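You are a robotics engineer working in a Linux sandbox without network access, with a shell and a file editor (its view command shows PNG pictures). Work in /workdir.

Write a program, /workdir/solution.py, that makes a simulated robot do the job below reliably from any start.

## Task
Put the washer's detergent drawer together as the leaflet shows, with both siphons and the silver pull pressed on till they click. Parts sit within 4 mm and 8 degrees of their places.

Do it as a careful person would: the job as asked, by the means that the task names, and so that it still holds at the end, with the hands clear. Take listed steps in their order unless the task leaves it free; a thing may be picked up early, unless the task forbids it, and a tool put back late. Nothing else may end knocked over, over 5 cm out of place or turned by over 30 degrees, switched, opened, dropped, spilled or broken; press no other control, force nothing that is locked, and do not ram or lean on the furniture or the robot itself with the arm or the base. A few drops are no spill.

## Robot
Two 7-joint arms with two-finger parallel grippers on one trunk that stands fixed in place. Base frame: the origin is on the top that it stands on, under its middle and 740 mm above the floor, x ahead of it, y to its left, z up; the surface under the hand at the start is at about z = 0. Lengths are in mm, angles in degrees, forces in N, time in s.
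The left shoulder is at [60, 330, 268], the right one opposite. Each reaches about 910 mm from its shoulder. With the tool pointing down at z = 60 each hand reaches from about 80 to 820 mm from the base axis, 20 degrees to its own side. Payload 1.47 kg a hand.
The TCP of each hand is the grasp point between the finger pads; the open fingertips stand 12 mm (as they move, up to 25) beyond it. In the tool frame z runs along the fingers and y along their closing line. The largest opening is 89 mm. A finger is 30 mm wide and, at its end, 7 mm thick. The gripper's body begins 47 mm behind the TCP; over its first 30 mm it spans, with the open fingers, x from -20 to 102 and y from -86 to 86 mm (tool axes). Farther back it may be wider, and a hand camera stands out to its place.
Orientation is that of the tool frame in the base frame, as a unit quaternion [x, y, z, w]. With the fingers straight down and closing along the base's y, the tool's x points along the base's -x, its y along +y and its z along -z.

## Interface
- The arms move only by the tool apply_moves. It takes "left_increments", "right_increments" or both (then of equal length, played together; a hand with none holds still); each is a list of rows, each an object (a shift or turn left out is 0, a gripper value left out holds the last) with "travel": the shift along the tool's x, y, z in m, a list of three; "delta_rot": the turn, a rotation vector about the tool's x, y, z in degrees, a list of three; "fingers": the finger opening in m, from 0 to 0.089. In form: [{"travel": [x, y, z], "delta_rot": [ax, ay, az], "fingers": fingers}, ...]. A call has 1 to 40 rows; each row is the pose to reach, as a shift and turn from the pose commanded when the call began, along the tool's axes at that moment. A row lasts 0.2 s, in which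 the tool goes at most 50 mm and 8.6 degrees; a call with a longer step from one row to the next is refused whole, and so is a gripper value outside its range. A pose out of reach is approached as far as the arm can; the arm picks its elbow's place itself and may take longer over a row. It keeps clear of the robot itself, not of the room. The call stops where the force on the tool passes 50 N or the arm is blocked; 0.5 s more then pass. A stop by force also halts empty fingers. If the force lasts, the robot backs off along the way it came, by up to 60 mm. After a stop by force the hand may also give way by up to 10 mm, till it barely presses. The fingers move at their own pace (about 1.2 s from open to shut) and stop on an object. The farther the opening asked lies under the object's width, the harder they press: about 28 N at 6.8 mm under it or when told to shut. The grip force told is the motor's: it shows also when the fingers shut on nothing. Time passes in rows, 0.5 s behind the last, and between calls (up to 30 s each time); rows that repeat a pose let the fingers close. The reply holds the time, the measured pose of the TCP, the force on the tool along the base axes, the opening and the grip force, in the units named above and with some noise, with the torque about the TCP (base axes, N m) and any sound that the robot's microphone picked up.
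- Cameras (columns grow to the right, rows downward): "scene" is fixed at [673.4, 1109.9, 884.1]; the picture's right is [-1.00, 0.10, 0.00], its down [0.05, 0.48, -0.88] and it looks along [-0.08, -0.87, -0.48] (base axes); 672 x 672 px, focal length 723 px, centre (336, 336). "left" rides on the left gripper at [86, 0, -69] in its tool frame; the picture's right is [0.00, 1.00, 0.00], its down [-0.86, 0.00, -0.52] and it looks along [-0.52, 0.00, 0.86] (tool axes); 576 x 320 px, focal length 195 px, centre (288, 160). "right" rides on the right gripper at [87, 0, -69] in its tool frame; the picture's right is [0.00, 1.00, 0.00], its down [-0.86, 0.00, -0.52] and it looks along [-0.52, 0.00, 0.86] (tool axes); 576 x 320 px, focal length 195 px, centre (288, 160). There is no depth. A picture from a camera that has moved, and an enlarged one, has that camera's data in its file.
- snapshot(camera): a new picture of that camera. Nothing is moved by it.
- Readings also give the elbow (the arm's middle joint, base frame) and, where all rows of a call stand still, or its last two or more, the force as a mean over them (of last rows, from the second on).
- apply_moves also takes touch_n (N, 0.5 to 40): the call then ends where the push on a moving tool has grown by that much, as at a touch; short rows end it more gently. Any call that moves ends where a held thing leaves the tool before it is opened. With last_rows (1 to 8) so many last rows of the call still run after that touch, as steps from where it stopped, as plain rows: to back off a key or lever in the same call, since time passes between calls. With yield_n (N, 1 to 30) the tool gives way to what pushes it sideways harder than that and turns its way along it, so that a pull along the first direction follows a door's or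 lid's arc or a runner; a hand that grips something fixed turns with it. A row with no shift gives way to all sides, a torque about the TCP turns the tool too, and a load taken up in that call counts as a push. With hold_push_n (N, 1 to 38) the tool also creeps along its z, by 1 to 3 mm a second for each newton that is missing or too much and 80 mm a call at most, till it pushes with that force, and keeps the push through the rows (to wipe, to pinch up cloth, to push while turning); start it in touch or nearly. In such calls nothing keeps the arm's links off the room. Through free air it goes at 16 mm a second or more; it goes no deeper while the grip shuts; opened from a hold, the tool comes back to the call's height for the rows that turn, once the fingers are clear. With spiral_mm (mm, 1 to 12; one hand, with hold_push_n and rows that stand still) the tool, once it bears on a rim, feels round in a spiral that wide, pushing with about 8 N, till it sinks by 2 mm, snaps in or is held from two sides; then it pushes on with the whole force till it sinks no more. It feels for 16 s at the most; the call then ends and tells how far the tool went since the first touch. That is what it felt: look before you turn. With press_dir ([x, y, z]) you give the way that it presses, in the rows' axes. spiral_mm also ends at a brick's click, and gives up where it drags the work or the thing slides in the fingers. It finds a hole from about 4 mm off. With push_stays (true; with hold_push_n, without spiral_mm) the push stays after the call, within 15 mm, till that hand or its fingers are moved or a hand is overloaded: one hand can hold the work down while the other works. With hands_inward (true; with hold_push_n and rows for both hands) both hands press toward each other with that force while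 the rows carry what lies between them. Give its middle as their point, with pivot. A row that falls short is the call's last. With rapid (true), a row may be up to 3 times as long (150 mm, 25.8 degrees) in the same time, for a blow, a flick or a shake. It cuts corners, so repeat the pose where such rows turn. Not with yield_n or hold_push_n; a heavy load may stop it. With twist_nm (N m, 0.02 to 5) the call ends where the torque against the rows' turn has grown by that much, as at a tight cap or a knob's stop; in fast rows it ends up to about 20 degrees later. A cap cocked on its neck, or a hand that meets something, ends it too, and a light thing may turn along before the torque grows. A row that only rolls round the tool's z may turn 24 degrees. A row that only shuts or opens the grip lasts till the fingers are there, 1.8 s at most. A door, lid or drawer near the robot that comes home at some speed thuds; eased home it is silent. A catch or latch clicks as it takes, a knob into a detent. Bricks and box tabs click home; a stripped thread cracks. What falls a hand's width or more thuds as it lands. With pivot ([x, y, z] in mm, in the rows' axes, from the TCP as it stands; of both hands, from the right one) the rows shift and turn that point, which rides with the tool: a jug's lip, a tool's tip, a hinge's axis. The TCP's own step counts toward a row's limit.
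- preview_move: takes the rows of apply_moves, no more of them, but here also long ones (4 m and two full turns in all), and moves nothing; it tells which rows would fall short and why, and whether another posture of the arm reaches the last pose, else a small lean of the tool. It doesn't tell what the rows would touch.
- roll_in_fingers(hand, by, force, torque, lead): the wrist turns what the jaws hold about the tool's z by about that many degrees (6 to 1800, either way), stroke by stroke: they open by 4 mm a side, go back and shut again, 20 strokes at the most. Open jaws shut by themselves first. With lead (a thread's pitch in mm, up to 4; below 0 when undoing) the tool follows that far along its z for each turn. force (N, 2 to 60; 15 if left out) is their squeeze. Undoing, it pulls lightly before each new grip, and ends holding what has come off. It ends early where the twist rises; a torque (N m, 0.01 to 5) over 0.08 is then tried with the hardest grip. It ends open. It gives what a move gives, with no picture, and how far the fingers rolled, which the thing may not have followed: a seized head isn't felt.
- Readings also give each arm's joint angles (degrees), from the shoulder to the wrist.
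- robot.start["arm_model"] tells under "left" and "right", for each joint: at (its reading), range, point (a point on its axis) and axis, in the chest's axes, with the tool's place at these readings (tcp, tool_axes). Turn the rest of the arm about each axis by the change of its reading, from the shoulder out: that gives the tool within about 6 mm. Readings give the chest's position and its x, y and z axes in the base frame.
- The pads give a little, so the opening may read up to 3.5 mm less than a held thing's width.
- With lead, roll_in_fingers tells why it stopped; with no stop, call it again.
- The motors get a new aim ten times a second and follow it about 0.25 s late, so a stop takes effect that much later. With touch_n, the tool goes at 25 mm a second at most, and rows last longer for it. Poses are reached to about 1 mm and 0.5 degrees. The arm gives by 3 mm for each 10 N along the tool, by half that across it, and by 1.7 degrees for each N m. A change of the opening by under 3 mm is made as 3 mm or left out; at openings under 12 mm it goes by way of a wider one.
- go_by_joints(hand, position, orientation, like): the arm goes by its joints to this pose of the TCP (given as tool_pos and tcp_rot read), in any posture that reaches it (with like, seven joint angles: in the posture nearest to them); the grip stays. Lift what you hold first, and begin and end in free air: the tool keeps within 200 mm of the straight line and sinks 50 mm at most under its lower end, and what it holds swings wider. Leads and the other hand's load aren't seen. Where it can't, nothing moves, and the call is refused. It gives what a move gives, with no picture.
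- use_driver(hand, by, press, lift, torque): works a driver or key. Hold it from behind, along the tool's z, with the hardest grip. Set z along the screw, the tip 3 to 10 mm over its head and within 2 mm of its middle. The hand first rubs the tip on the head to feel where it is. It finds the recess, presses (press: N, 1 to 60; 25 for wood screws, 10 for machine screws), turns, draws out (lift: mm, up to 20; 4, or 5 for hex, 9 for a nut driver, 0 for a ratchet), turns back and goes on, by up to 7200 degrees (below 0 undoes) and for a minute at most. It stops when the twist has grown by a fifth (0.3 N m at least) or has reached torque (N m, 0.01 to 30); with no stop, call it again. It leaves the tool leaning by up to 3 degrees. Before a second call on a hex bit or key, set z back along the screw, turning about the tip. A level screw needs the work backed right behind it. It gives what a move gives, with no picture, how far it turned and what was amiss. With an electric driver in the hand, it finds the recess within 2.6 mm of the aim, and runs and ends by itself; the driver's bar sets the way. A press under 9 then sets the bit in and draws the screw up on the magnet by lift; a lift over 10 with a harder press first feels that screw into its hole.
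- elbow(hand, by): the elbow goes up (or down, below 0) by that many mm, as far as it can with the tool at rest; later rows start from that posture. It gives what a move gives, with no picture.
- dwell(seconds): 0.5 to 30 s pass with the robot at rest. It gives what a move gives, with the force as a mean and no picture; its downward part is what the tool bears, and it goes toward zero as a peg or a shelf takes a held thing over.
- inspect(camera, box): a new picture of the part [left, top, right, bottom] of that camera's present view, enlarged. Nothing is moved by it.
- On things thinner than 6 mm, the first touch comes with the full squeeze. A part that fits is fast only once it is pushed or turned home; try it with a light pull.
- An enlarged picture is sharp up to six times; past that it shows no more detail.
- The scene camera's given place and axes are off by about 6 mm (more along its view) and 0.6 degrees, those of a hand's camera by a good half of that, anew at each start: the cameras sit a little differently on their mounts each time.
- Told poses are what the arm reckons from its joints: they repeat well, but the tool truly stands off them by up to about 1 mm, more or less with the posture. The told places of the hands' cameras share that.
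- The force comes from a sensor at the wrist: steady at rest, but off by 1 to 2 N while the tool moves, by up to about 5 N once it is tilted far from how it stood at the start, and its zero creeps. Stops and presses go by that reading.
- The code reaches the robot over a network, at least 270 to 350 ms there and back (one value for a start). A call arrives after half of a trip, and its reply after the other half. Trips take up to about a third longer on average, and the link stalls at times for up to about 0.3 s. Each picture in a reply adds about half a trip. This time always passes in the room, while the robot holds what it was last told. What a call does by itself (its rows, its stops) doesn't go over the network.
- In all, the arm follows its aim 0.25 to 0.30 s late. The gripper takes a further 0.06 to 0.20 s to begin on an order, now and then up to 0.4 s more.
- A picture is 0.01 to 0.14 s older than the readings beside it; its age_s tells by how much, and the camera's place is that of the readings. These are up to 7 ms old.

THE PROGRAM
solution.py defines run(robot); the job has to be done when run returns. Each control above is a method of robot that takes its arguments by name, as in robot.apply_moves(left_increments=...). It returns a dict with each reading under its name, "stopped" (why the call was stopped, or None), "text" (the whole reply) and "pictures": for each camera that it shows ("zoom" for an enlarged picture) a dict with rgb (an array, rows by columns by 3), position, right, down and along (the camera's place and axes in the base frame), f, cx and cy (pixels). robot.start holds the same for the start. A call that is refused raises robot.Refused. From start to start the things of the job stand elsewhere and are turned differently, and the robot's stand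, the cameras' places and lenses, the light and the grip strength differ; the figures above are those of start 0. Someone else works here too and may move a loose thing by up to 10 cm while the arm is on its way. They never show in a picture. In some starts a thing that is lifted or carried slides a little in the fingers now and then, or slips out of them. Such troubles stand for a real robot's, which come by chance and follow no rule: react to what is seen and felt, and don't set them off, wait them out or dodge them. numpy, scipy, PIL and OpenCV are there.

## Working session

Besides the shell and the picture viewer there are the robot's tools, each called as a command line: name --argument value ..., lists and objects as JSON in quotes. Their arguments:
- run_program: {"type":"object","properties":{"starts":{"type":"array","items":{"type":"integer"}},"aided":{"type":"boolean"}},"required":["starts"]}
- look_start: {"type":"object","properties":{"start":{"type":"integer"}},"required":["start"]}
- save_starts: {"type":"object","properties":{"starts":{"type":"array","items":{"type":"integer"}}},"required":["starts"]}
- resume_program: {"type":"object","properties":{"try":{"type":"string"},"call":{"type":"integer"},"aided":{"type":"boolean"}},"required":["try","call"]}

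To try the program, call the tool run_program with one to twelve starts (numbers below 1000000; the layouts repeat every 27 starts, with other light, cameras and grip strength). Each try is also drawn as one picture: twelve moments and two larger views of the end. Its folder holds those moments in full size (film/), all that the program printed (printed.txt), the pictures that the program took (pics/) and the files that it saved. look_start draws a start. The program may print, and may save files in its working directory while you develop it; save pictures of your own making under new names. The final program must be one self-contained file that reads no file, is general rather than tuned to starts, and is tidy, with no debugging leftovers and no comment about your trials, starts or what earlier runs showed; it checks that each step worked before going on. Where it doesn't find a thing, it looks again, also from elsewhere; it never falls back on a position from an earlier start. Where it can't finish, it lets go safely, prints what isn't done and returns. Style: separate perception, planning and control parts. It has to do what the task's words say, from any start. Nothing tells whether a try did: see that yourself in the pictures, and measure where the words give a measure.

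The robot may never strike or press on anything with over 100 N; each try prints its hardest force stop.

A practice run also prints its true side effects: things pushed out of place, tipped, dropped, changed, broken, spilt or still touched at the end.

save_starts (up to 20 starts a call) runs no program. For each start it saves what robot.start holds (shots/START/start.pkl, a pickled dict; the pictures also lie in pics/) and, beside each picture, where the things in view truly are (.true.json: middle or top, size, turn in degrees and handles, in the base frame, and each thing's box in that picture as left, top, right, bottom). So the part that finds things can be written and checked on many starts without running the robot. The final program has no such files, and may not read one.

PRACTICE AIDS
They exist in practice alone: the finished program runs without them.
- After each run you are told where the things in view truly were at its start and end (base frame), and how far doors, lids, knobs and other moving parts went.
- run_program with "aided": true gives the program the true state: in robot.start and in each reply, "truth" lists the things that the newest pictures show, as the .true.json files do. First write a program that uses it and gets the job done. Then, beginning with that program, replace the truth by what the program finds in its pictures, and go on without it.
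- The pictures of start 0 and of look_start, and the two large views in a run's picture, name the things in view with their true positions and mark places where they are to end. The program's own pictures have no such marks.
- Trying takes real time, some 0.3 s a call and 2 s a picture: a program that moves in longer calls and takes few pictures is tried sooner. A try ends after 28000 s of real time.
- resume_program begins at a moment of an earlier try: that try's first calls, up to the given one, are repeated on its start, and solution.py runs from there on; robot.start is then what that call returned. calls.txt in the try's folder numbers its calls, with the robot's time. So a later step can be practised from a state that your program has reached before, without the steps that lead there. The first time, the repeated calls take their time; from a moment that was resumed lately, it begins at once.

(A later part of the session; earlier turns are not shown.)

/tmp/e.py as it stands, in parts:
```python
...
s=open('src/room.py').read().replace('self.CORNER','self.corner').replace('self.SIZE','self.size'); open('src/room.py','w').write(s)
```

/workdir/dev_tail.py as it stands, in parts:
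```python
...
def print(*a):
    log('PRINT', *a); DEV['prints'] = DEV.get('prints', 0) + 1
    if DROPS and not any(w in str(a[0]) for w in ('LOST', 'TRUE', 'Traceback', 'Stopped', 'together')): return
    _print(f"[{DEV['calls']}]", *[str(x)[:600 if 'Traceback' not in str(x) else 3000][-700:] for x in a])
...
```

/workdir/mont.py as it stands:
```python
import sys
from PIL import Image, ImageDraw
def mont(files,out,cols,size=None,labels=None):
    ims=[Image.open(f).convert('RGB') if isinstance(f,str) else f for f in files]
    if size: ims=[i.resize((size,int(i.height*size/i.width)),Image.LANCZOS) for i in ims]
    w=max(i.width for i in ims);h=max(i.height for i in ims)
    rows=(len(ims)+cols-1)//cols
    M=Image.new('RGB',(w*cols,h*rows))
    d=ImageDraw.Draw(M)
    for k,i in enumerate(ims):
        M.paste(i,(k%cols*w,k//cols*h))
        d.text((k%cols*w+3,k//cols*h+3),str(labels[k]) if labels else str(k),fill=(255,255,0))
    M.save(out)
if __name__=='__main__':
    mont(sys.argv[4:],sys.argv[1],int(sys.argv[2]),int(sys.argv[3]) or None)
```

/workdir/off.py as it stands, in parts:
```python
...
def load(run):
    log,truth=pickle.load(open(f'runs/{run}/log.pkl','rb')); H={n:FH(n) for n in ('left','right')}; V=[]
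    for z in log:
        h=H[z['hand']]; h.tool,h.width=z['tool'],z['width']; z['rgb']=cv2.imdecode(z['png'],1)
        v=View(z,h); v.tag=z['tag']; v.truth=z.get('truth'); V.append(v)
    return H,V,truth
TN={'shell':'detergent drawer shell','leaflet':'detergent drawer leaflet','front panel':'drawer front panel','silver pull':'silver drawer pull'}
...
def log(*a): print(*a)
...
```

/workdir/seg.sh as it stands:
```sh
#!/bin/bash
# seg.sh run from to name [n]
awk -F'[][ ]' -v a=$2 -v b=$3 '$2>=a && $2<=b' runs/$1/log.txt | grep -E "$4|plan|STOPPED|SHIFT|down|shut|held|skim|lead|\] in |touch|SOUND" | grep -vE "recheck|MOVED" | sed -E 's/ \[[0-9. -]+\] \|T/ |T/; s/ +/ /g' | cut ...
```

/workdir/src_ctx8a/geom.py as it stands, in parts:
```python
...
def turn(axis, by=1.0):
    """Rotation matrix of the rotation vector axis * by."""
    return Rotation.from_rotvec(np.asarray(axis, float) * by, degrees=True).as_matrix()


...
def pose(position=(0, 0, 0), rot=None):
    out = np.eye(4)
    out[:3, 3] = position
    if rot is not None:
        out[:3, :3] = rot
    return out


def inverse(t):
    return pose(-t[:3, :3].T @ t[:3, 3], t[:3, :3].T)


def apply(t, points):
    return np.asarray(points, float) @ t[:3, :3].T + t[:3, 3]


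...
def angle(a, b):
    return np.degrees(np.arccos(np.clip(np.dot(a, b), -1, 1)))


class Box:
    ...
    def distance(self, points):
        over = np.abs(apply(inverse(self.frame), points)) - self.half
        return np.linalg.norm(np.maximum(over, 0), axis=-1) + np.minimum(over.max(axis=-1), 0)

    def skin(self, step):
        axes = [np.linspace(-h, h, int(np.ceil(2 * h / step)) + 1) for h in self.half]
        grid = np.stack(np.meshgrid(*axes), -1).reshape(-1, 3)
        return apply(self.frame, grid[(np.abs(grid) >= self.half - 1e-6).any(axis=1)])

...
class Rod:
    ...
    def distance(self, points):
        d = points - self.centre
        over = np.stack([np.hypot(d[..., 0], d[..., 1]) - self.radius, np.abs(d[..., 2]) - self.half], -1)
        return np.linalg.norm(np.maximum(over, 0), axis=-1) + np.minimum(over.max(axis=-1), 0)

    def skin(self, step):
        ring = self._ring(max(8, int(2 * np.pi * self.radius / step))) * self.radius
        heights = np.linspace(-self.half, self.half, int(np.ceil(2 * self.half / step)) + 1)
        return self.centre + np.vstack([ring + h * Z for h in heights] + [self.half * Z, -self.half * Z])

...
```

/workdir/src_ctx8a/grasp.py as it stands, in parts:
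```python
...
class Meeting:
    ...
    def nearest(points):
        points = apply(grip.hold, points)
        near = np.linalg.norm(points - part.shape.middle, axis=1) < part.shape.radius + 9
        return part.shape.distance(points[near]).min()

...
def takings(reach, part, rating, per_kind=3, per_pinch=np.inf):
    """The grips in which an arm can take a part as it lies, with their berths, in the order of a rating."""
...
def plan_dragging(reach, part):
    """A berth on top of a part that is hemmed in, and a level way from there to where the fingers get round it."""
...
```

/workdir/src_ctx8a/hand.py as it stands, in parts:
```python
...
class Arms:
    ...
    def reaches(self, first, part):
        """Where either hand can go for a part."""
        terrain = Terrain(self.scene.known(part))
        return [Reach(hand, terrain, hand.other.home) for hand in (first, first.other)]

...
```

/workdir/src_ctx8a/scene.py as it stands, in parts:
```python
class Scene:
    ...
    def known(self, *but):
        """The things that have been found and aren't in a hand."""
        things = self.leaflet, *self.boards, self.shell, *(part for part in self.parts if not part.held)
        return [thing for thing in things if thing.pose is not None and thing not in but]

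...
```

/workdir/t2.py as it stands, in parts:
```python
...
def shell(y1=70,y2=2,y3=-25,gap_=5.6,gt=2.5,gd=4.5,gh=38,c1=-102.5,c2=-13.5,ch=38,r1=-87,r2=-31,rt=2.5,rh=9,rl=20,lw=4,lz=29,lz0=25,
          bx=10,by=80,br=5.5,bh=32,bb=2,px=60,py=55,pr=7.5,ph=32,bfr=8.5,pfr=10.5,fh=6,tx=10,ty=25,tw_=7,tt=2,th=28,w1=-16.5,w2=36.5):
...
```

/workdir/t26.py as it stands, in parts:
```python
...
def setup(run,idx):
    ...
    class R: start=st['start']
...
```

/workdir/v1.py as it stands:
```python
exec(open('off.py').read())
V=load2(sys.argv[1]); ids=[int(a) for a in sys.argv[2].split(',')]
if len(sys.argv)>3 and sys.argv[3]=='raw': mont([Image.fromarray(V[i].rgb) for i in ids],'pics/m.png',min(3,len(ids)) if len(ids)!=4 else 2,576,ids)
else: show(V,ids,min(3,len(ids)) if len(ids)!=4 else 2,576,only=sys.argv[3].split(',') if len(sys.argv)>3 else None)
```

run_program --starts '[47,51,74,78,28,30,52,40,54]' --aided true

```text
start 47: the program ran to its end; ended at 1335 s after 663 calls; force stops 0; side effects: none; picture: runs/024_start47/film.png
truly, at the start (base frame, mm): detergent drawer shell middle [536.0, -267.0, 20.0], turned 92.0 degrees; teal flap middle [338.0, -315.0, 35.0], turned 6.0 degrees; dark sieve middle [239.0, -326.0, 35.0], turned 6.0 degrees; orange flap middle [738.0, -305.0, 35.0], turned 1.0 degrees; gel cup middle [734.0, -135.0, 32.0], turned 1.0 degrees; slotted cover middle [828.0, -127.0, 26.0], turned 108.0 degrees; release catch middle [698.0, -338.0, 32.0], turned -107.0 degrees; drawer front panel middle [269.0, -148.0, 43.0], turned 6.0 degrees; blue siphon middle [797.0, -187.0, 18.0], turned -152.0 degrees; pink siphon middle [728.0, -265.0, 20.0], turned 43.0 degrees; silver drawer pull middle [165.0, -248.0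, 18.0], turned 52.0 degrees; detergent drawer leaflet middle [495.0, 102.0, 133.0], turned -19.0 degrees; insert board middle [786.0, -218.0, 11.0], turned 1.0 degrees; panel board middle [280.0, -246.0, 11.0], turned 6.0 degrees
truly, at the end (base frame, mm): detergent drawer shell middle [538.0, -266.0, 20.0], turned 92.0 degrees; teal flap middle [538.0, -316.0, 31.0], turned 92.0 degrees; dark sieve middle [470.0, -318.0, 31.0], turned 92.0 degrees; orange flap middle [562.0, -205.0, 31.0], turned 92.0 degrees; gel cup middle [598.0, -314.0, 28.0], turned 92.0 degrees; slotted cover middle [596.0, -254.0, 44.0], turned 92.0 degrees; release catch middle [513.0, -257.0, 28.0], turned 92.0 degrees; drawer front panel middle [657.0, -261.0, 36.0], turned 92.0 degrees; blue siphon middle [460.0, -258.0, 32.0], turned -153.0 degrees; pink siphon middle [481.0, -207.0, 32.0], turned -56.0 degrees; silver drawer pull middle [667.0, -261.0, 60.0], turned 92.0 degrees; panel board middle [280.0, -247.0, 11.0], turned 7.0 degrees
[232] The release catch: the lift was stopped in row 6 (right hand): the held thing left the tool; the commanded pose is now the measured one.
[268] The release catch: the arm finds no way there.
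[284] The release catch: the arm finds no way there.
[299] The release catch: the arm finds no way there.
[663] The drawer is put together.
[663] TRUE worst 2.3 mm silver pull, 2 deg; off: [] real 1784s

start 51: the program ran to its end; ended at 972 s after 512 calls; force stops 0; side effects: none; picture: runs/024_start51/film.png
truly, at the start (base frame, mm): detergent drawer shell middle [540.0, -59.0, 20.0], turned 89.0 degrees; teal flap middle [618.0, -266.0, 35.0], turned 92.0 degrees; dark sieve middle [621.0, -366.0, 35.0], turned 92.0 degrees; orange flap middle [613.0, 140.0, 35.0], turned 90.0 degrees; gel cup middle [443.0, 139.0, 32.0], turned 90.0 degrees; slotted cover middle [452.0, 239.0, 27.0], turned 90.0 degrees; release catch middle [657.0, 155.0, 32.0], turned -90.0 degrees; drawer front panel middle [666.0, -259.0, 43.0], turned -94.0 degrees; blue siphon middle [564.0, 212.0, 18.0], turned 72.0 degrees; pink siphon middle [642.0, 237.0, 20.0], turned -60.0 degrees; silver drawer pull middle [540.0, -445.0, 10.0], turned 3.0 degrees; insert board middle [528.0, 190.0, 11.0], turned 90.0 degrees; panel board middle [545.0, -319.0, 11.0], turned 92.0 degrees; detergent drawer leaflet middle [203.0, -21.0, 133.0], turned 77.0 degrees
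truly, at the end (base frame, mm): detergent drawer shell middle [540.0, -61.0, 20.0], turned 90.0 degrees; teal flap middle [538.0, -111.0, 31.0], turned 90.0 degrees; dark sieve middle [469.0, -111.0, 31.0], turned 90.0 degrees; orange flap middle [565.0, -1.0, 31.0], turned 89.0 degrees; gel cup middle [597.0, -112.0, 28.0], turned -90.0 degrees; slotted cover middle [598.0, -51.0, 44.0], turned 90.0 degrees; release catch middle [515.0, -51.0, 28.0], turned -90.0 degrees; drawer front panel middle [659.0, -61.0, 36.0], turned 90.0 degrees; blue siphon middle [462.0, -51.0, 32.0], turned -151.0 degrees; pink siphon middle [485.0, -1.0, 32.0], turned 79.0 degrees; silver drawer pull middle [668.0, -61.0, 60.0], turned 90.0 degrees; panel board middle [546.0, -319.0, 11.0], turned 92.0 degrees
[512] The drawer is put together.
[512] TRUE worst 1.4 mm gel cup, 2 deg; off: [] real 1181s

start 74: the program ran to its end; ended at 1007 s after 506 calls; force stops 0; side effects: none; picture: runs/024_start74/film.png
truly, at the start (base frame, mm): detergent drawer shell middle [536.0, -267.0, 20.0], turned 92.0 degrees; teal flap middle [338.0, -315.0, 35.0], turned 6.0 degrees; dark sieve middle [239.0, -326.0, 35.0], turned 6.0 degrees; orange flap middle [738.0, -305.0, 35.0], turned 1.0 degrees; gel cup middle [734.0, -135.0, 32.0], turned 1.0 degrees; slotted cover middle [828.0, -127.0, 26.0], turned 108.0 degrees; release catch middle [698.0, -338.0, 32.0], turned -107.0 degrees; drawer front panel middle [269.0, -148.0, 43.0], turned 6.0 degrees; blue siphon middle [797.0, -187.0, 18.0], turned -152.0 degrees; pink siphon middle [728.0, -265.0, 20.0], turned 43.0 degrees; silver drawer pull middle [165.0, -248.0, 18.0], turned 52.0 degrees; insert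 board middle [786.0, -218.0, 11.0], turned 1.0 degrees; detergent drawer leaflet middle [496.0, 98.0, 133.0], turned -19.0 degrees; panel board middle [280.0, -246.0, 11.0], turned 6.0 degrees
truly, at the end (base frame, mm): detergent drawer shell middle [533.0, -266.0, 20.0], turned 92.0 degrees; teal flap middle [533.0, -316.0, 31.0], turned -88.0 degrees; dark sieve middle [465.0, -319.0, 31.0], turned 92.0 degrees; orange flap middle [556.0, -205.0, 31.0], turned -88.0 degrees; gel cup middle [593.0, -314.0, 28.0], turned 92.0 degrees; slotted cover middle [590.0, -253.0, 44.0], turned 92.0 degrees; release catch middle [508.0, -257.0, 28.0], turned -87.0 degrees; drawer front panel middle [652.0, -261.0, 36.0], turned 92.0 degrees; blue siphon middle [455.0, -259.0, 32.0], turned -122.0 degrees; pink siphon middle [476.0, -208.0, 32.0], turned 95.0 degrees; silver drawer pull middle [662.0, -260.0, 60.0], turned 92.0 degrees; panel board middle [280.0, -246.0, 11.0], turned 6.0 degrees
[506] The drawer is put together.
[506] TRUE worst 2.7 mm silver pull, 2 deg; off: [] real 1288s

start 78: the program ran to its end; ended at 1018 s after 522 calls; force stops 0; side effects: none; picture: runs/024_start78/film.png
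truly, at the start (base frame, mm): detergent drawer shell middle [540.0, -59.0, 20.0], turned 89.0 degrees; teal flap middle [618.0, -266.0, 35.0], turned 92.0 degrees; dark sieve middle [621.0, -366.0, 35.0], turned 92.0 degrees; orange flap middle [613.0, 140.0, 35.0], turned 90.0 degrees; gel cup middle [443.0, 139.0, 32.0], turned 90.0 degrees; slotted cover middle [452.0, 239.0, 27.0], turned 90.0 degrees; release catch middle [657.0, 155.0, 32.0], turned -90.0 degrees; drawer front panel middle [666.0, -259.0, 43.0], turned -94.0 degrees; blue siphon middle [564.0, 212.0, 18.0], turned 72.0 degrees; pink siphon middle [642.0, 237.0, 20.0], turned -60.0 degrees; silver drawer pull middle [540.0, -445.0, 10.0], turned 3.0 degrees; detergent drawer leaflet middle [203.0, -21.0, 133.0], turned 77.0 degrees; panel board middle [545.0, -319.0, 11.0], turned 92.0 degrees; insert board middle [528.0, 190.0, 11.0], turned 90.0 degrees
truly, at the end (base frame, mm): detergent drawer shell middle [539.0, -58.0, 20.0], turned 90.0 degrees; teal flap middle [537.0, -108.0, 31.0], turned 90.0 degrees; dark sieve middle [468.0, -109.0, 31.0], turned 90.0 degrees; orange flap middle [564.0, 1.0, 31.0], turned 90.0 degrees; gel cup middle [597.0, -110.0, 28.0], turned -90.0 degrees; slotted cover middle [597.0, -48.0, 44.0], turned 90.0 degrees; release catch middle [513.0, -48.0, 28.0], turned -90.0 degrees; drawer front panel middle [657.0, -58.0, 36.0], turned 90.0 degrees; blue siphon middle [461.0, -48.0, 32.0], turned -156.0 degrees; pink siphon middle [484.0, 2.0, 32.0], turned 92.0 degrees; silver drawer pull middle [667.0, -58.0, 60.0], turned 90.0 degrees; panel board middle [545.0, -319.0, 11.0], turned 92.0 degrees; detergent drawer leaflet middle [203.0, -21.0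, 133.0], turned 77.0 degrees
[522] The drawer is put together.
[522] TRUE worst 2.0 mm gel cup, 1 deg; off: [] real 1245s

start 28: the program ran to its end; ended at 980 s after 513 calls; force stops 0; side effects: none; picture: runs/024_start28/film.png
truly, at the start (base frame, mm): detergent drawer shell middle [542.0, 7.0, 20.0], turned 86.0 degrees; teal flap middle [604.0, -199.0, 35.0], turned 92.0 degrees; dark sieve middle [607.0, -299.0, 35.0], turned 92.0 degrees; orange flap middle [615.0, 195.0, 35.0], turned 90.0 degrees; gel cup middle [481.0, 216.0, 32.0], turned -180.0 degrees; slotted cover middle [455.0, 295.0, 27.0], turned 90.0 degrees; release catch middle [657.0, 159.0, 32.0], turned -53.0 degrees; drawer front panel middle [432.0, -255.0, 43.0], turned 92.0 degrees; blue siphon middle [671.0, 273.0, 14.0], turned -55.0 degrees; pink siphon middle [563.0, 166.0, 20.0], turned -49.0 degrees; silver drawer pull middle [506.0, -195.0, 19.0], turned -147.0 degrees; detergent drawer leaflet middle [212.0, 45.0, 133.0], turned 85.0 degrees; insert board middle [530.0, 245.0, 11.0], turned 90.0 degrees; panel board middle [531.0, -252.0, 11.0], turned 92.0 degrees
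truly, at the end (base frame, mm): detergent drawer shell middle [544.0, 5.0, 20.0], turned 87.0 degrees; teal flap middle [539.0, -45.0, 31.0], turned 87.0 degrees; dark sieve middle [471.0, -41.0, 31.0], turned 87.0 degrees; orange flap middle [573.0, 63.0, 31.0], turned 87.0 degrees; gel cup middle [599.0, -49.0, 28.0], turned -93.0 degrees; slotted cover middle [603.0, 12.0, 44.0], turned 87.0 degrees; release catch middle [519.0, 17.0, 28.0], turned -93.0 degrees; drawer front panel middle [663.0, -2.0, 36.0], turned 87.0 degrees; blue siphon middle [466.0, 20.0, 32.0], turned -110.0 degrees; pink siphon middle [492.0, 68.0, 32.0], turned -115.0 degrees; silver drawer pull middle [672.0, -3.0, 60.0], turned 87.0 degrees
[513] The drawer is put together.
[513] TRUE worst 1.9 mm silver pull, 2 deg; off: [] real 1186s

start 30: the program ran to its end; ended at 1206 s after 609 calls; force stops 0; side effects: none; picture: runs/024_start30/film.png
truly, at the start (base frame, mm): detergent drawer shell middle [520.0, 23.0, 20.0], turned 78.0 degrees; teal flap middle [605.0, -170.0, 35.0], turned 90.0 degrees; dark sieve middle [605.0, -270.0, 35.0], turned 90.0 degrees; orange flap middle [605.0, 243.0, 35.0], turned 94.0 degrees; gel cup middle [435.0, 231.0, 32.0], turned 94.0 degrees; slotted cover middle [438.0, 332.0, 27.0], turned 94.0 degrees; release catch middle [632.0, 250.0, 32.0], turned 108.0 degrees; drawer front panel middle [487.0, -194.0, 43.0], turned 92.0 degrees; blue siphon middle [556.0, 296.0, 18.0], turned -99.0 degrees; pink siphon middle [513.0, 307.0, 20.0], turned 114.0 degrees; silver drawer pull middle [557.0, -239.0, 19.0], turned 97.0 degrees; insert board middle [516.0, 287.0, 11.0], turned 94.0 degrees; panel board middle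 [530.0, -220.0, 11.0], turned 90.0 degrees; detergent drawer leaflet middle [209.0, -71.0, 133.0], turned 92.0 degrees
truly, at the end (base frame, mm): detergent drawer shell middle [523.0, 22.0, 20.0], turned 78.0 degrees; teal flap middle [512.0, -26.0, 31.0], turned 78.0 degrees; dark sieve middle [445.0, -12.0, 31.0], turned 78.0 degrees; orange flap middle [560.0, 76.0, 31.0], turned -101.0 degrees; gel cup middle [569.0, -38.0, 28.0], turned 79.0 degrees; slotted cover middle [582.0, 20.0, 44.0], turned 78.0 degrees; release catch middle [501.0, 38.0, 28.0], turned 78.0 degrees; drawer front panel middle [640.0, -3.0, 36.0], turned 78.0 degrees; blue siphon middle [449.0, 48.0, 32.0], turned -95.0 degrees; pink siphon middle [482.0, 92.0, 32.0], turned -151.0 degrees; silver drawer pull middle [649.0, -5.0, 60.0], turned 78.0 degrees; insert board middle [517.0, 288.0, 11.0], turned 94.0 degrees
[104] The pink siphon: the swing was stopped (left hand): the held thing left the tool; the commanded pose is now the measured one.
[295] The orange flap: the lift was stopped in row 5 (left hand): the held thing left the tool; the commanded pose is now the measured one.
[609] The drawer is put together.
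[609] TRUE worst 2.0 mm silver pull, 2 deg; off: [] real 1553s

start 52: the program ran to its end; ended at 1065 s after 522 calls; force stops 0; side effects: none; picture: runs/024_start52/film.png
truly, at the start (base frame, mm): detergent drawer shell middle [559.0, 24.0, 20.0], turned 0.0 degrees; teal flap middle [605.0, -170.0, 35.0], turned 90.0 degrees; dark sieve middle [605.0, -270.0, 35.0], turned 90.0 degrees; orange flap middle [615.0, 245.0, 35.0], turned 90.0 degrees; gel cup middle [456.0, 266.0, 32.0], turned -64.0 degrees; slotted cover middle [455.0, 345.0, 27.0], turned 90.0 degrees; release catch middle [565.0, 249.0, 32.0], turned -30.0 degrees; drawer front panel middle [431.0, -220.0, 43.0], turned 90.0 degrees; blue siphon middle [559.0, 316.0, 18.0], turned -29.0 degrees; pink siphon middle [668.0, 204.0, 17.0], turned -71.0 degrees; silver drawer pull middle [648.0, -299.0, 19.0], turned 99.0 degrees; panel board middle [530.0, -220.0, 11.0], turned 90.0 degrees; detergent drawer leaflet middle [207.0, -40.0, 133.0], turned 76.0 degrees; insert board middle [530.0, 295.0, 11.0], turned 90.0 degrees
truly, at the end (base frame, mm): detergent drawer shell middle [561.0, 23.0, 20.0], turned 0.0 degrees; teal flap middle [511.0, 25.0, 31.0], turned 0.0 degrees; dark sieve middle [511.0, 93.0, 31.0], turned 179.0 degrees; orange flap middle [620.0, -2.0, 31.0], turned 180.0 degrees; gel cup middle [510.0, -35.0, 28.0], turned 180.0 degrees; slotted cover middle [570.0, -34.0, 44.0], turned -180.0 degrees; release catch middle [571.0, 48.0, 28.0], turned 0.0 degrees; drawer front panel middle [561.0, -96.0, 36.0], turned 0.0 degrees; blue siphon middle [571.0, 101.0, 32.0], turned 69.0 degrees; pink siphon middle [621.0, 78.0, 32.0], turned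 98.0 degrees; silver drawer pull middle [561.0, -105.0, 60.0], turned 0.0 degrees; detergent drawer leaflet middle [208.0, -40.0, 133.0], turned 77.0 degrees; panel board middle [532.0, -220.0, 11.0], turned 90.0 degrees
[522] The drawer is put together.
[522] TRUE worst 1.4 mm slotted cover, 2 deg; off: [] real 1381s

start 40: the program ran to its end; ended at 707 s after 317 calls; force stops 0; side effects: none; picture: runs/024_start40/film.png
truly, at the start (base frame, mm): detergent drawer shell middle [498.0, -35.0, 20.0], turned 90.0 degrees; teal flap middle [610.0, -209.0, 35.0], turned 99.0 degrees; dark sieve middle [626.0, -308.0, 35.0], turned 99.0 degrees; orange flap middle [615.0, 195.0, 35.0], turned 90.0 degrees; gel cup middle [449.0, 219.0, 32.0], turned 144.0 degrees; slotted cover middle [455.0, 295.0, 27.0], turned 90.0 degrees; release catch middle [545.0, 108.0, 7.0], turned 30.0 degrees; drawer front panel middle [542.0, -372.0, 43.0], turned -52.0 degrees; blue siphon middle [608.0, 300.0, 18.0], turned 129.0 degrees; pink siphon middle [580.0, 233.0, 20.0], turned -43.0 degrees; silver drawer pull middle [504.0, -212.0, 19.0], turned 100.0 degrees; insert board middle [530.0, 245.0, 11.0], turned 90.0 degrees; detergent drawer leaflet middle [235.0, -108.0, 133.0], turned 85.0 degrees; panel board middle [544.0, -271.0, 11.0], turned 99.0 degrees
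truly, at the end (base frame, mm): detergent drawer shell middle [499.0, -36.0, 20.0], turned 90.0 degrees; teal flap middle [610.0, -209.0, 35.0], turned 99.0 degrees; dark sieve middle [626.0, -308.0, 35.0], turned 99.0 degrees; orange flap middle [615.0, 195.0, 35.0], turned 90.0 degrees; gel cup middle [449.0, 219.0, 32.0], turned 144.0 degrees; slotted cover middle [455.0, 295.0, 27.0], turned 90.0 degrees; release catch middle [545.0, 108.0, 7.0], turned 30.0 degrees; drawer front panel middle [542.0, -372.0, 43.0], turned -52.0 degrees; blue siphon middle [440.0, -26.0, 14.0], turned -145.0 degrees; pink siphon middle [443.0, 24.0, 32.0], turned 62.0 degrees; silver drawer pull middle [504.0, -212.0, 19.0], turned 100.0 degrees
[126] The blue siphon: the lift was stopped in row 6 (left hand): the held thing left the tool; the commanded pose is now the measured one.
[148] The blue siphon: the swing was stopped (left hand): the held thing left the tool; the commanded pose is now the measured one.
[159] The blue siphon: it can't be taken hold of.
[167] The blue siphon: it can't be taken hold of.
[175] The blue siphon: it can't be taken hold of.
[185] The blue siphon: it can't be taken hold of.
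[197] The blue siphon: it can't be taken hold of.
[205] The blue siphon: it can't be taken hold of.
[214] The blue siphon: it can't be taken hold of.
[223] The blue siphon: it can't be taken hold of.
[231] The blue siphon: it can't be taken hold of.
[240] The blue siphon: it can't be taken hold of.
[252] The blue siphon: it can't be taken hold of.
[260] The blue siphon: it can't be taken hold of.
[268] The blue siphon: it can't be taken hold of.
[278] The blue siphon: it can't be taken hold of.
[290] The blue siphon: it can't be taken hold of.
[298] The blue siphon: it can't be taken hold of.
[306] The blue siphon: it can't be taken hold of.
[316] The blue siphon: it can't be taken hold of.
[316] Stopped: the blue siphon won't go in.
[317] Not fitted: blue siphon, release catch, orange flap, teal flap, dark sieve, slotted cover, gel cup, front panel, silver pull.
[317] TRUE worst 344.4 mm front panel, 142 deg; off: ['blue siphon', 'release catch', 'orange flap', 'teal flap', 'dark sieve', 'slotted cover', 'gel cup', 'front panel', 'silver pull'] real 1043s

start 54: the program ran to its end; ended at 1197 s after 593 calls; force stops 0; side effects: none; picture: runs/024_start54/film.png
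truly, at the start (base frame, mm): detergent drawer shell middle [566.0, 53.0, 20.0], turned -104.0 degrees; teal flap middle [616.0, -166.0, 35.0], turned 86.0 degrees; dark sieve middle [608.0, -266.0, 35.0], turned 86.0 degrees; orange flap middle [615.0, 245.0, 35.0], turned 90.0 degrees; gel cup middle [528.0, 301.0, 32.0], turned 2.0 degrees; slotted cover middle [406.0, 353.0, 22.0], turned 49.0 degrees; release catch middle [535.0, 230.0, 32.0], turned -110.0 degrees; drawer front panel middle [439.0, -204.0, 43.0], turned 86.0 degrees; blue siphon middle [577.0, 240.0, 18.0], turned -152.0 degrees; pink siphon middle [614.0, 350.0, 20.0], turned 79.0 degrees; silver drawer pull middle [667.0, -334.0, 17.0], turned 139.0 degrees; insert board middle [530.0, 295.0, 11.0], turned 90.0 degrees; detergent drawer leaflet middle [230.0, -41.0, 133.0], turned 102.0 degrees; panel board middle [537.0, -211.0, 11.0], turned 86.0 degrees
truly, at the end (base frame, mm): detergent drawer shell middle [567.0, 55.0, 20.0], turned -104.0 degrees; teal flap middle [581.0, 102.0, 31.0], turned -104.0 degrees; dark sieve middle [648.0, 86.0, 31.0], turned 75.0 degrees; orange flap middle [529.0, 3.0, 31.0], turned 76.0 degrees; gel cup middle [523.0, 118.0, 28.0], turned -104.0 degrees; slotted cover middle [509.0, 59.0, 44.0], turned 76.0 degrees; release catch middle [589.0, 39.0, 28.0], turned -105.0 degrees; drawer front panel middle [452.0, 85.0, 36.0], turned -104.0 degrees; blue siphon middle [640.0, 26.0, 32.0], turned 43.0 degrees; pink siphon middle [606.0, -17.0, 32.0], turned 66.0 degrees; silver drawer pull middle [443.0, 88.0, 60.0], turned -105.0 degrees
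[593] The drawer is put together.
[593] TRUE worst 2.5 mm silver pull, 2 deg; off: [] real 1632s
```

```bash
cd /workdir && export OMP_NUM_THREADS=1 OPENBLAS_NUM_THREADS=1; ./seg.sh 024_start40 110 170 . 60 200 | grep -v settled; cat > t52.py <<'EOF'
"""where really slipped parts landed"""
exec(open('off.py').read())
import re
for r in sorted(glob.glob('runs/0[12]*_start*')):
    if not os.path.exists(r+'/log.txt') or not os.path.exists(r+'/log.pkl'): continue
    txt=open(r+'/log.txt').read()
    ms=list(re.finditer(r'\[(\d+) v(\d+) (\d+)s\] PRINT The ([a-z ]+): (the \w+ was .*left the tool|it is no longer in the fingers)',txt))
    if not ms or 'DROP ' in txt: continue
    L,T=pickle.load(open(r+'/log.pkl','rb'))
    for m in ms:
        name=TN.get(m[4],m[4]); k=min(int(m[2])+3,len(L)-1); t=L[k]['truth'].get(name); s=L[k]['truth'].get('detergent drawer shell')
        if not t: continue
        loc=turn(Z,-s['yaw'])@(np.array(t['centre'])-s['centre'])+(0,0,20)
        print(r[5:],m[4],m[5][:14],loc.round(),'tilt',t['tilt'],'IN SHELL' if (abs(loc[:2])<(85,115)).all() else '')
EOF
python t52.py; python v1.py 024_start40 56,57,58,59,60,61 raw; cp pics/m.png pics/m1.png
```

```text
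[115 v40 264s] find blue siphon 38 0.83 |T d=[-0.7 0. -0.2] tilt 87/87 dyaw -1.7
[117 v42 264s] plan left to seat cost 11.0 grip 2.7 w21 pick tilt 34 camup False open 37 c1.4 | place tilt 53 open 37 drop 12 c3.9
[122 v43 277s] in view 90.00
[122 v43 277s] confirm blue siphon 0.86 |T d=[-0.8 -0.2 -0.2] tilt 87/87 dyaw -1.9
[124 v43 282s] down [-0.01 0.01 0.55 -0.02 -0.02 0.19]
[125 v43 284s] shut 20.80 [-0.4 -1.1 -0.5]
[126 v43 286s] STOPPED apply_moves stopped in row 6 (left hand): the held thing left the tool; the commanded pose is now the measured one
[126 v43 286s] PRINT The blue siphon: the lift was stopped in row 6 (left hand): the held thing left the tool; the commanded pose is now the measured one.
[136 v46 301s] find blue siphon 38 0.82 |T d=[ 0.1 -0.8 -0.2] tilt 86/87 dyaw -4.6
[138 v48 301s] plan left to seat cost 13.6 grip 5.7 w21 pick tilt 33 camup False open 37 c1.0 | place tilt 53 open 37 drop 12 c3.8
[142 v49 314s] in view 89.00
[142 v49 314s] confirm blue siphon 0.85 |T d=[ 0. -0.5 -0.4] tilt 86/87 dyaw -4.8
[143 v49 317s] down [ 0.13 -0.21 -0.4 -0.01 -0.06 -0.06]
[144 v49 319s] shut 20.80 [-0.1 -0.9 -0.4]
[146 v50 321s] held 0.79 20.80 |T d=[-1. -1. -0.1] tilt 87/87 dyaw -5.0
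[148 v50 328s] STOPPED go_by_joints stopped (left hand): the held thing left the tool; the commanded pose is now the measured one
[148 v50 328s] PRINT The blue siphon: the swing was stopped (left hand): the held thing left the tool; the commanded pose is now the measured one.
[157 v53 344s] find blue siphon 38 0.73 |T d=[-0.2 1.7 -1. ] tilt 86/87 dyaw -1.4
[159 v55 344s] PRINT The blue siphon: it can't be taken hold of.
[165 v58 363s] find blue siphon 38 0.80 |T d=[ 0.2 1.1 -0.6] tilt 87/87 dyaw -1.9
[167 v60 363s] PRINT The blue siphon: it can't be taken hold of.
017_start13 blue siphon the lift was s [339. -87.  18.] tilt 87 
017_start13 teal flap it is no longe [-215. -115.   35.] tilt 4 
017_start13 teal flap the lift was s [-215. -115.   35.] tilt 4 
017_start13 slotted cover the lift was s [331.  42.  27.] tilt 0 
017_start13 front panel the approach w [   1. -119.   36.] tilt 2 
017_start20 dark sieve the lift was s [-49. 294.  35.] tilt 4 
017_start9 teal flap the swing was  [-51. -10.  11.] tilt 90 IN SHELL
018_start9 orange flap the swing was  [  44. -171.   10.] tilt 90 
022_start18 pink siphon the swing was  [132.  54.  12.] tilt 87 
022_start21 dark sieve the lift was s [-267. -171.   35.] tilt 1 
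023_start56 teal flap the lift was s [-203.   11.   35.] tilt 1 
024_start30 pink siphon the swing was  [260.  97.  20.] tilt 87 
024_start30 orange flap the lift was s [233. -35.  35.] tilt 0 
024_start40 blue siphon the lift was s [325. -90.  18.] tilt 87 
024_start40 blue siphon the swing was  [10. 59. 14.] tilt 87 IN SHELL
024_start47 release catch the lift was s [ -96. -179.   13.] tilt 94 
```

View /workdir/pics/m1.png

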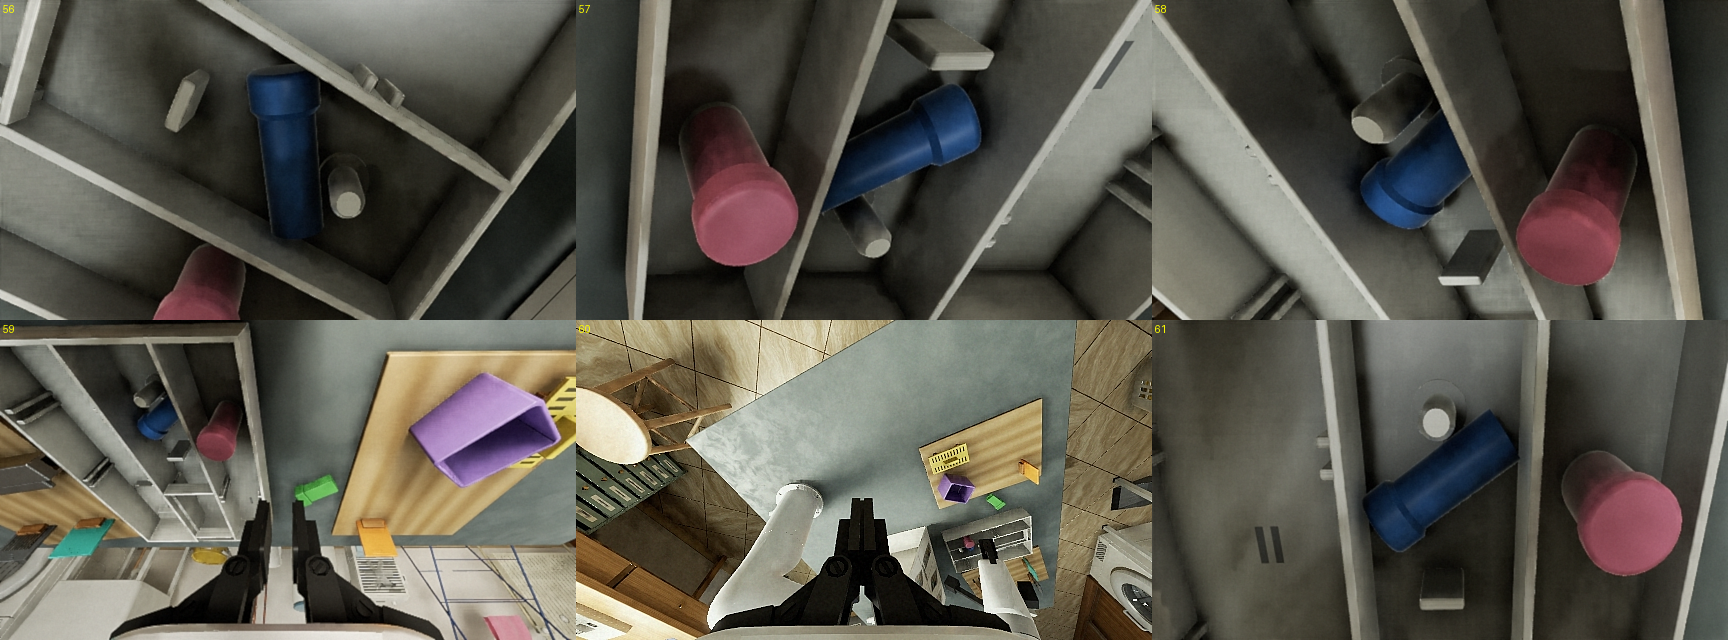

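```bash
cd /workdir && export OMP_NUM_THREADS=1 OPENBLAS_NUM_THREADS=1; cat > t53.py <<'EOF'
"""parts lying on the shell's floor: which can be taken?  t53.py idx n"""
import sys
exec(open('t26.py').read().split("if __name__")[0])
def fallen(sc,p,rng,rests=None):
    sh=sc.shell; obst=[t for t in sc.known(p) if t is sh or getattr(t,'fitted',False)]
    rests=rests or p.rests[1:2]
    fine=np.vstack([s.skin(2.5) for s in p.shape.solids])
    for _ in range(5000):
        rot=turn(Z,rng.random()*360)@rests[rng.integers(len(rests))]; body=(fine-p.shape.middle)@rot.T
        c=np.r_[rng.uniform(-82,82),rng.uniform(-112,112),4.2-body[:,2].min()]
        def depth(c,rot):
            pts=apply(sh.pose,c+(fine-p.shape.middle)@rot.T); return min(t.shape.distance(apply(inverse(t.pose),pts)).min() for t in obst)
        if depth(c,rot)>0 and (np.abs(c+body)[:,:2]<(82,112)).all():
            # it rolls or slides on till it meets something
            way=turn(Z,rng.random()*360)[:,0]
            for k in range(int(rng.exponential(12))):
                if depth(c+way,rot)<=0: break
                c=c+way
            return sh.pose@pose(c-rot@p.shape.middle,rot)
if __name__=='__main__':
    idx=int(sys.argv[1]); rng=np.random.default_rng(1); res=collections.Counter()
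    sc,A=setup('024_start28',idx); p=sc.parts[idx]
    for k in range(int(sys.argv[2])):
        p.pose=fallen(sc,p,rng); loc=inverse(sc.shell.pose)@p.pose; m=apply(loc,p.shape.middle); R=A.reaches(A.nearest(p.middle),p); t0=time.time()
        g=next(takings(R[0],p,lambda g:g.cost),None)
        lane='A' if m[0]<-16 else 'B' if m[0]<36 else 'C'
        how='take' if g else 'drag' if plan_dragging(R[0],p)[0] else 'none'
        res[lane,how]+=1
        print(lane,m[:2].round(),f'{angle(loc[:3,2],Y):.0f}',how,g and g[0].width,f'{time.time()-t0:.0f}s',flush=True)
    print(sorted(res.items()))
EOF
timeout 550 python t53.py 1 40 > /tmp/b1.txt 2>&1 & timeout 550 python t53.py 2 40 > /tmp/b2.txt 2>&1; wait; paste /tmp/b1.txt /tmp/b2.txt | column -t -s$'\t' | cut -c1-260
```

```text
bash: column: command not found
```

```bash
cd /workdir && paste /tmp/b1.txt /tmp/b2.txt | expand -t 50 | cut -c1-320
```

```text
A [-62.  25.] 7 take 48 1s                        A [-62.  25.] 7 take 48 1s
A [-44.  24.] 79 take 17.6 0s                     A [-45.  26.] 79 take 21.2 0s
C [ 65. -17.] 7 take 48 1s                        C [ 65. -17.] 7 take 48 1s
A [-47.  74.] 97 take 21.200000000000003 0s       A [-54.  85.] 39 drag None 3s
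A [-41.  55.] 153 take 17.6 0s                    A [-45.  74.] 177 drag None 3s
A [-42.  21.] 162 take 21.200000000000003 0s      A [-42.  21.] 162 take 48 0s
A [-56.  10.] 117 take 21.200000000000003 0s      A [-55.  10.] 117 take 26 0s
A [-52.  31.] 119 take 17.6 0s                    A [-52.  31.] 119 take 21.2 0s
B [-1. -6.] 4 none None 1s                        B [ 1. -5.] 4 none None 1s
A [-60.  68.] 149 take 17.6 0s                    A [-58.  62.] 149 take 21.2 0s
A [-35.  63.] 172 take 48 1s                      A [-35.  63.] 172 take 48 0s
A [-46.   5.] 138 take 21.200000000000003 0s      A [-46.   5.] 138 drag None 2s
C [ 60. -81.] 11 drag None 7s                     C [ 60. -81.] 11 drag None 6s
A [-69.   3.] 7 none None 1s                      A [-66.   4.] 7 drag None 2s
A [-58.  -3.] 166 take 21.200000000000003 0s      A [-60.  -2.] 166 drag None 4s
A [-47.  59.] 177 take 21.200000000000003 0s      A [-47.  59.] 177 take 21.2 0s
A [-34.  19.] 9 take 48 1s                        A [-64.  65.] 166 take 48 1s
A [-54.  66.] 156 take 17.6 0s                    A [-49.  35.] 126 take 21.2 0s
C [ 57. -31.] 164 drag None 7s                    A [-52.  67.] 160 take 48 0s
A [-51.  72.] 74 take 21.200000000000003 0s       A [-57.  87.] 89 drag None 3s
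A [-49.  92.] 115 drag None 1s                    A [-45.  98.] 96 drag None 2s
C [ 69. -79.] 170 none None 1s                    A [-55.  67.] 38 take 21.2 0s
A [-66.  64.] 166 take 48 1s                      A [-53.  -0.] 98 take 26 0s
A [-49.  35.] 126 take 17.6 0s                    A [-55.  84.] 12 none None 1s
A [-52.  67.] 160 take 21.200000000000003 0s      A [-65.  13.] 175 take 48 0s
A [-57.  87.] 89 take 21.200000000000003 0s       A [-43.  62.] 9 take 21.2 0s
A [-31.  59.] 174 take 48 1s                      B [  7. -84.] 176 none None 1s
B [ 13. -41.] 15 none None 1s                     B [ 16. -84.] 171 none None 1s
A [-52. -59.] 8 take 21.200000000000003 0s        A [-48.  -5.] 70 none None 1s
B [  7. -29.] 25 none None 1s                     B [  6. -57.] 14 drag None 4s
A [-56.  67.] 38 take 17.6 0s                     A [-36.  47.] 18 take 48 1s
B [  7. -18.] 29 none None 1s                     A [-54.  74.] 38 take 26 0s
C [ 71. -66.] 3 take 48 1s                        A [-50.  38.] 164 take 21.2 0s
A [-63.   0.] 160 take 17.6 0s                    A [-46.  26.] 59 take 21.2 0s
A [-43.  62.] 9 take 17.6 0s                      C [58. 16.] 4 none None 1s
B [  7. -84.] 176 none None 1s                    A [-66.   2.] 168 take 48 1s
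B [ 18. -84.] 171 none None 1s                    C [66. 17.] 7 none None 1s
C [ 57. -86.] 19 drag None 4s                     A [-43.  21.] 139 take 26 0s
C [55.  7.] 15 none None 1s                       A [-36.  82.] 10 none None 1s
A [-52.  71.] 42 take 17.6 0s                     A [-43.  38.] 141 take 26 0s
[(('A', 'drag'), 1), (('A', 'none'), 1), (('A', 'take'), 25), (('B', 'none'), 6), (('C', 'drag'), 3), (('C', 'none'), 2), (('C', 'take'), 2)]         [(('A', 'drag'), 7), (('A', 'none'), 3), (('A', 'take'), 22), (('B', 'drag'), 1), (('B', 'none'), 3), (('C', 'drag'), 1), (('C', 'none'), 2), (('C', 'take'), 1)]
```

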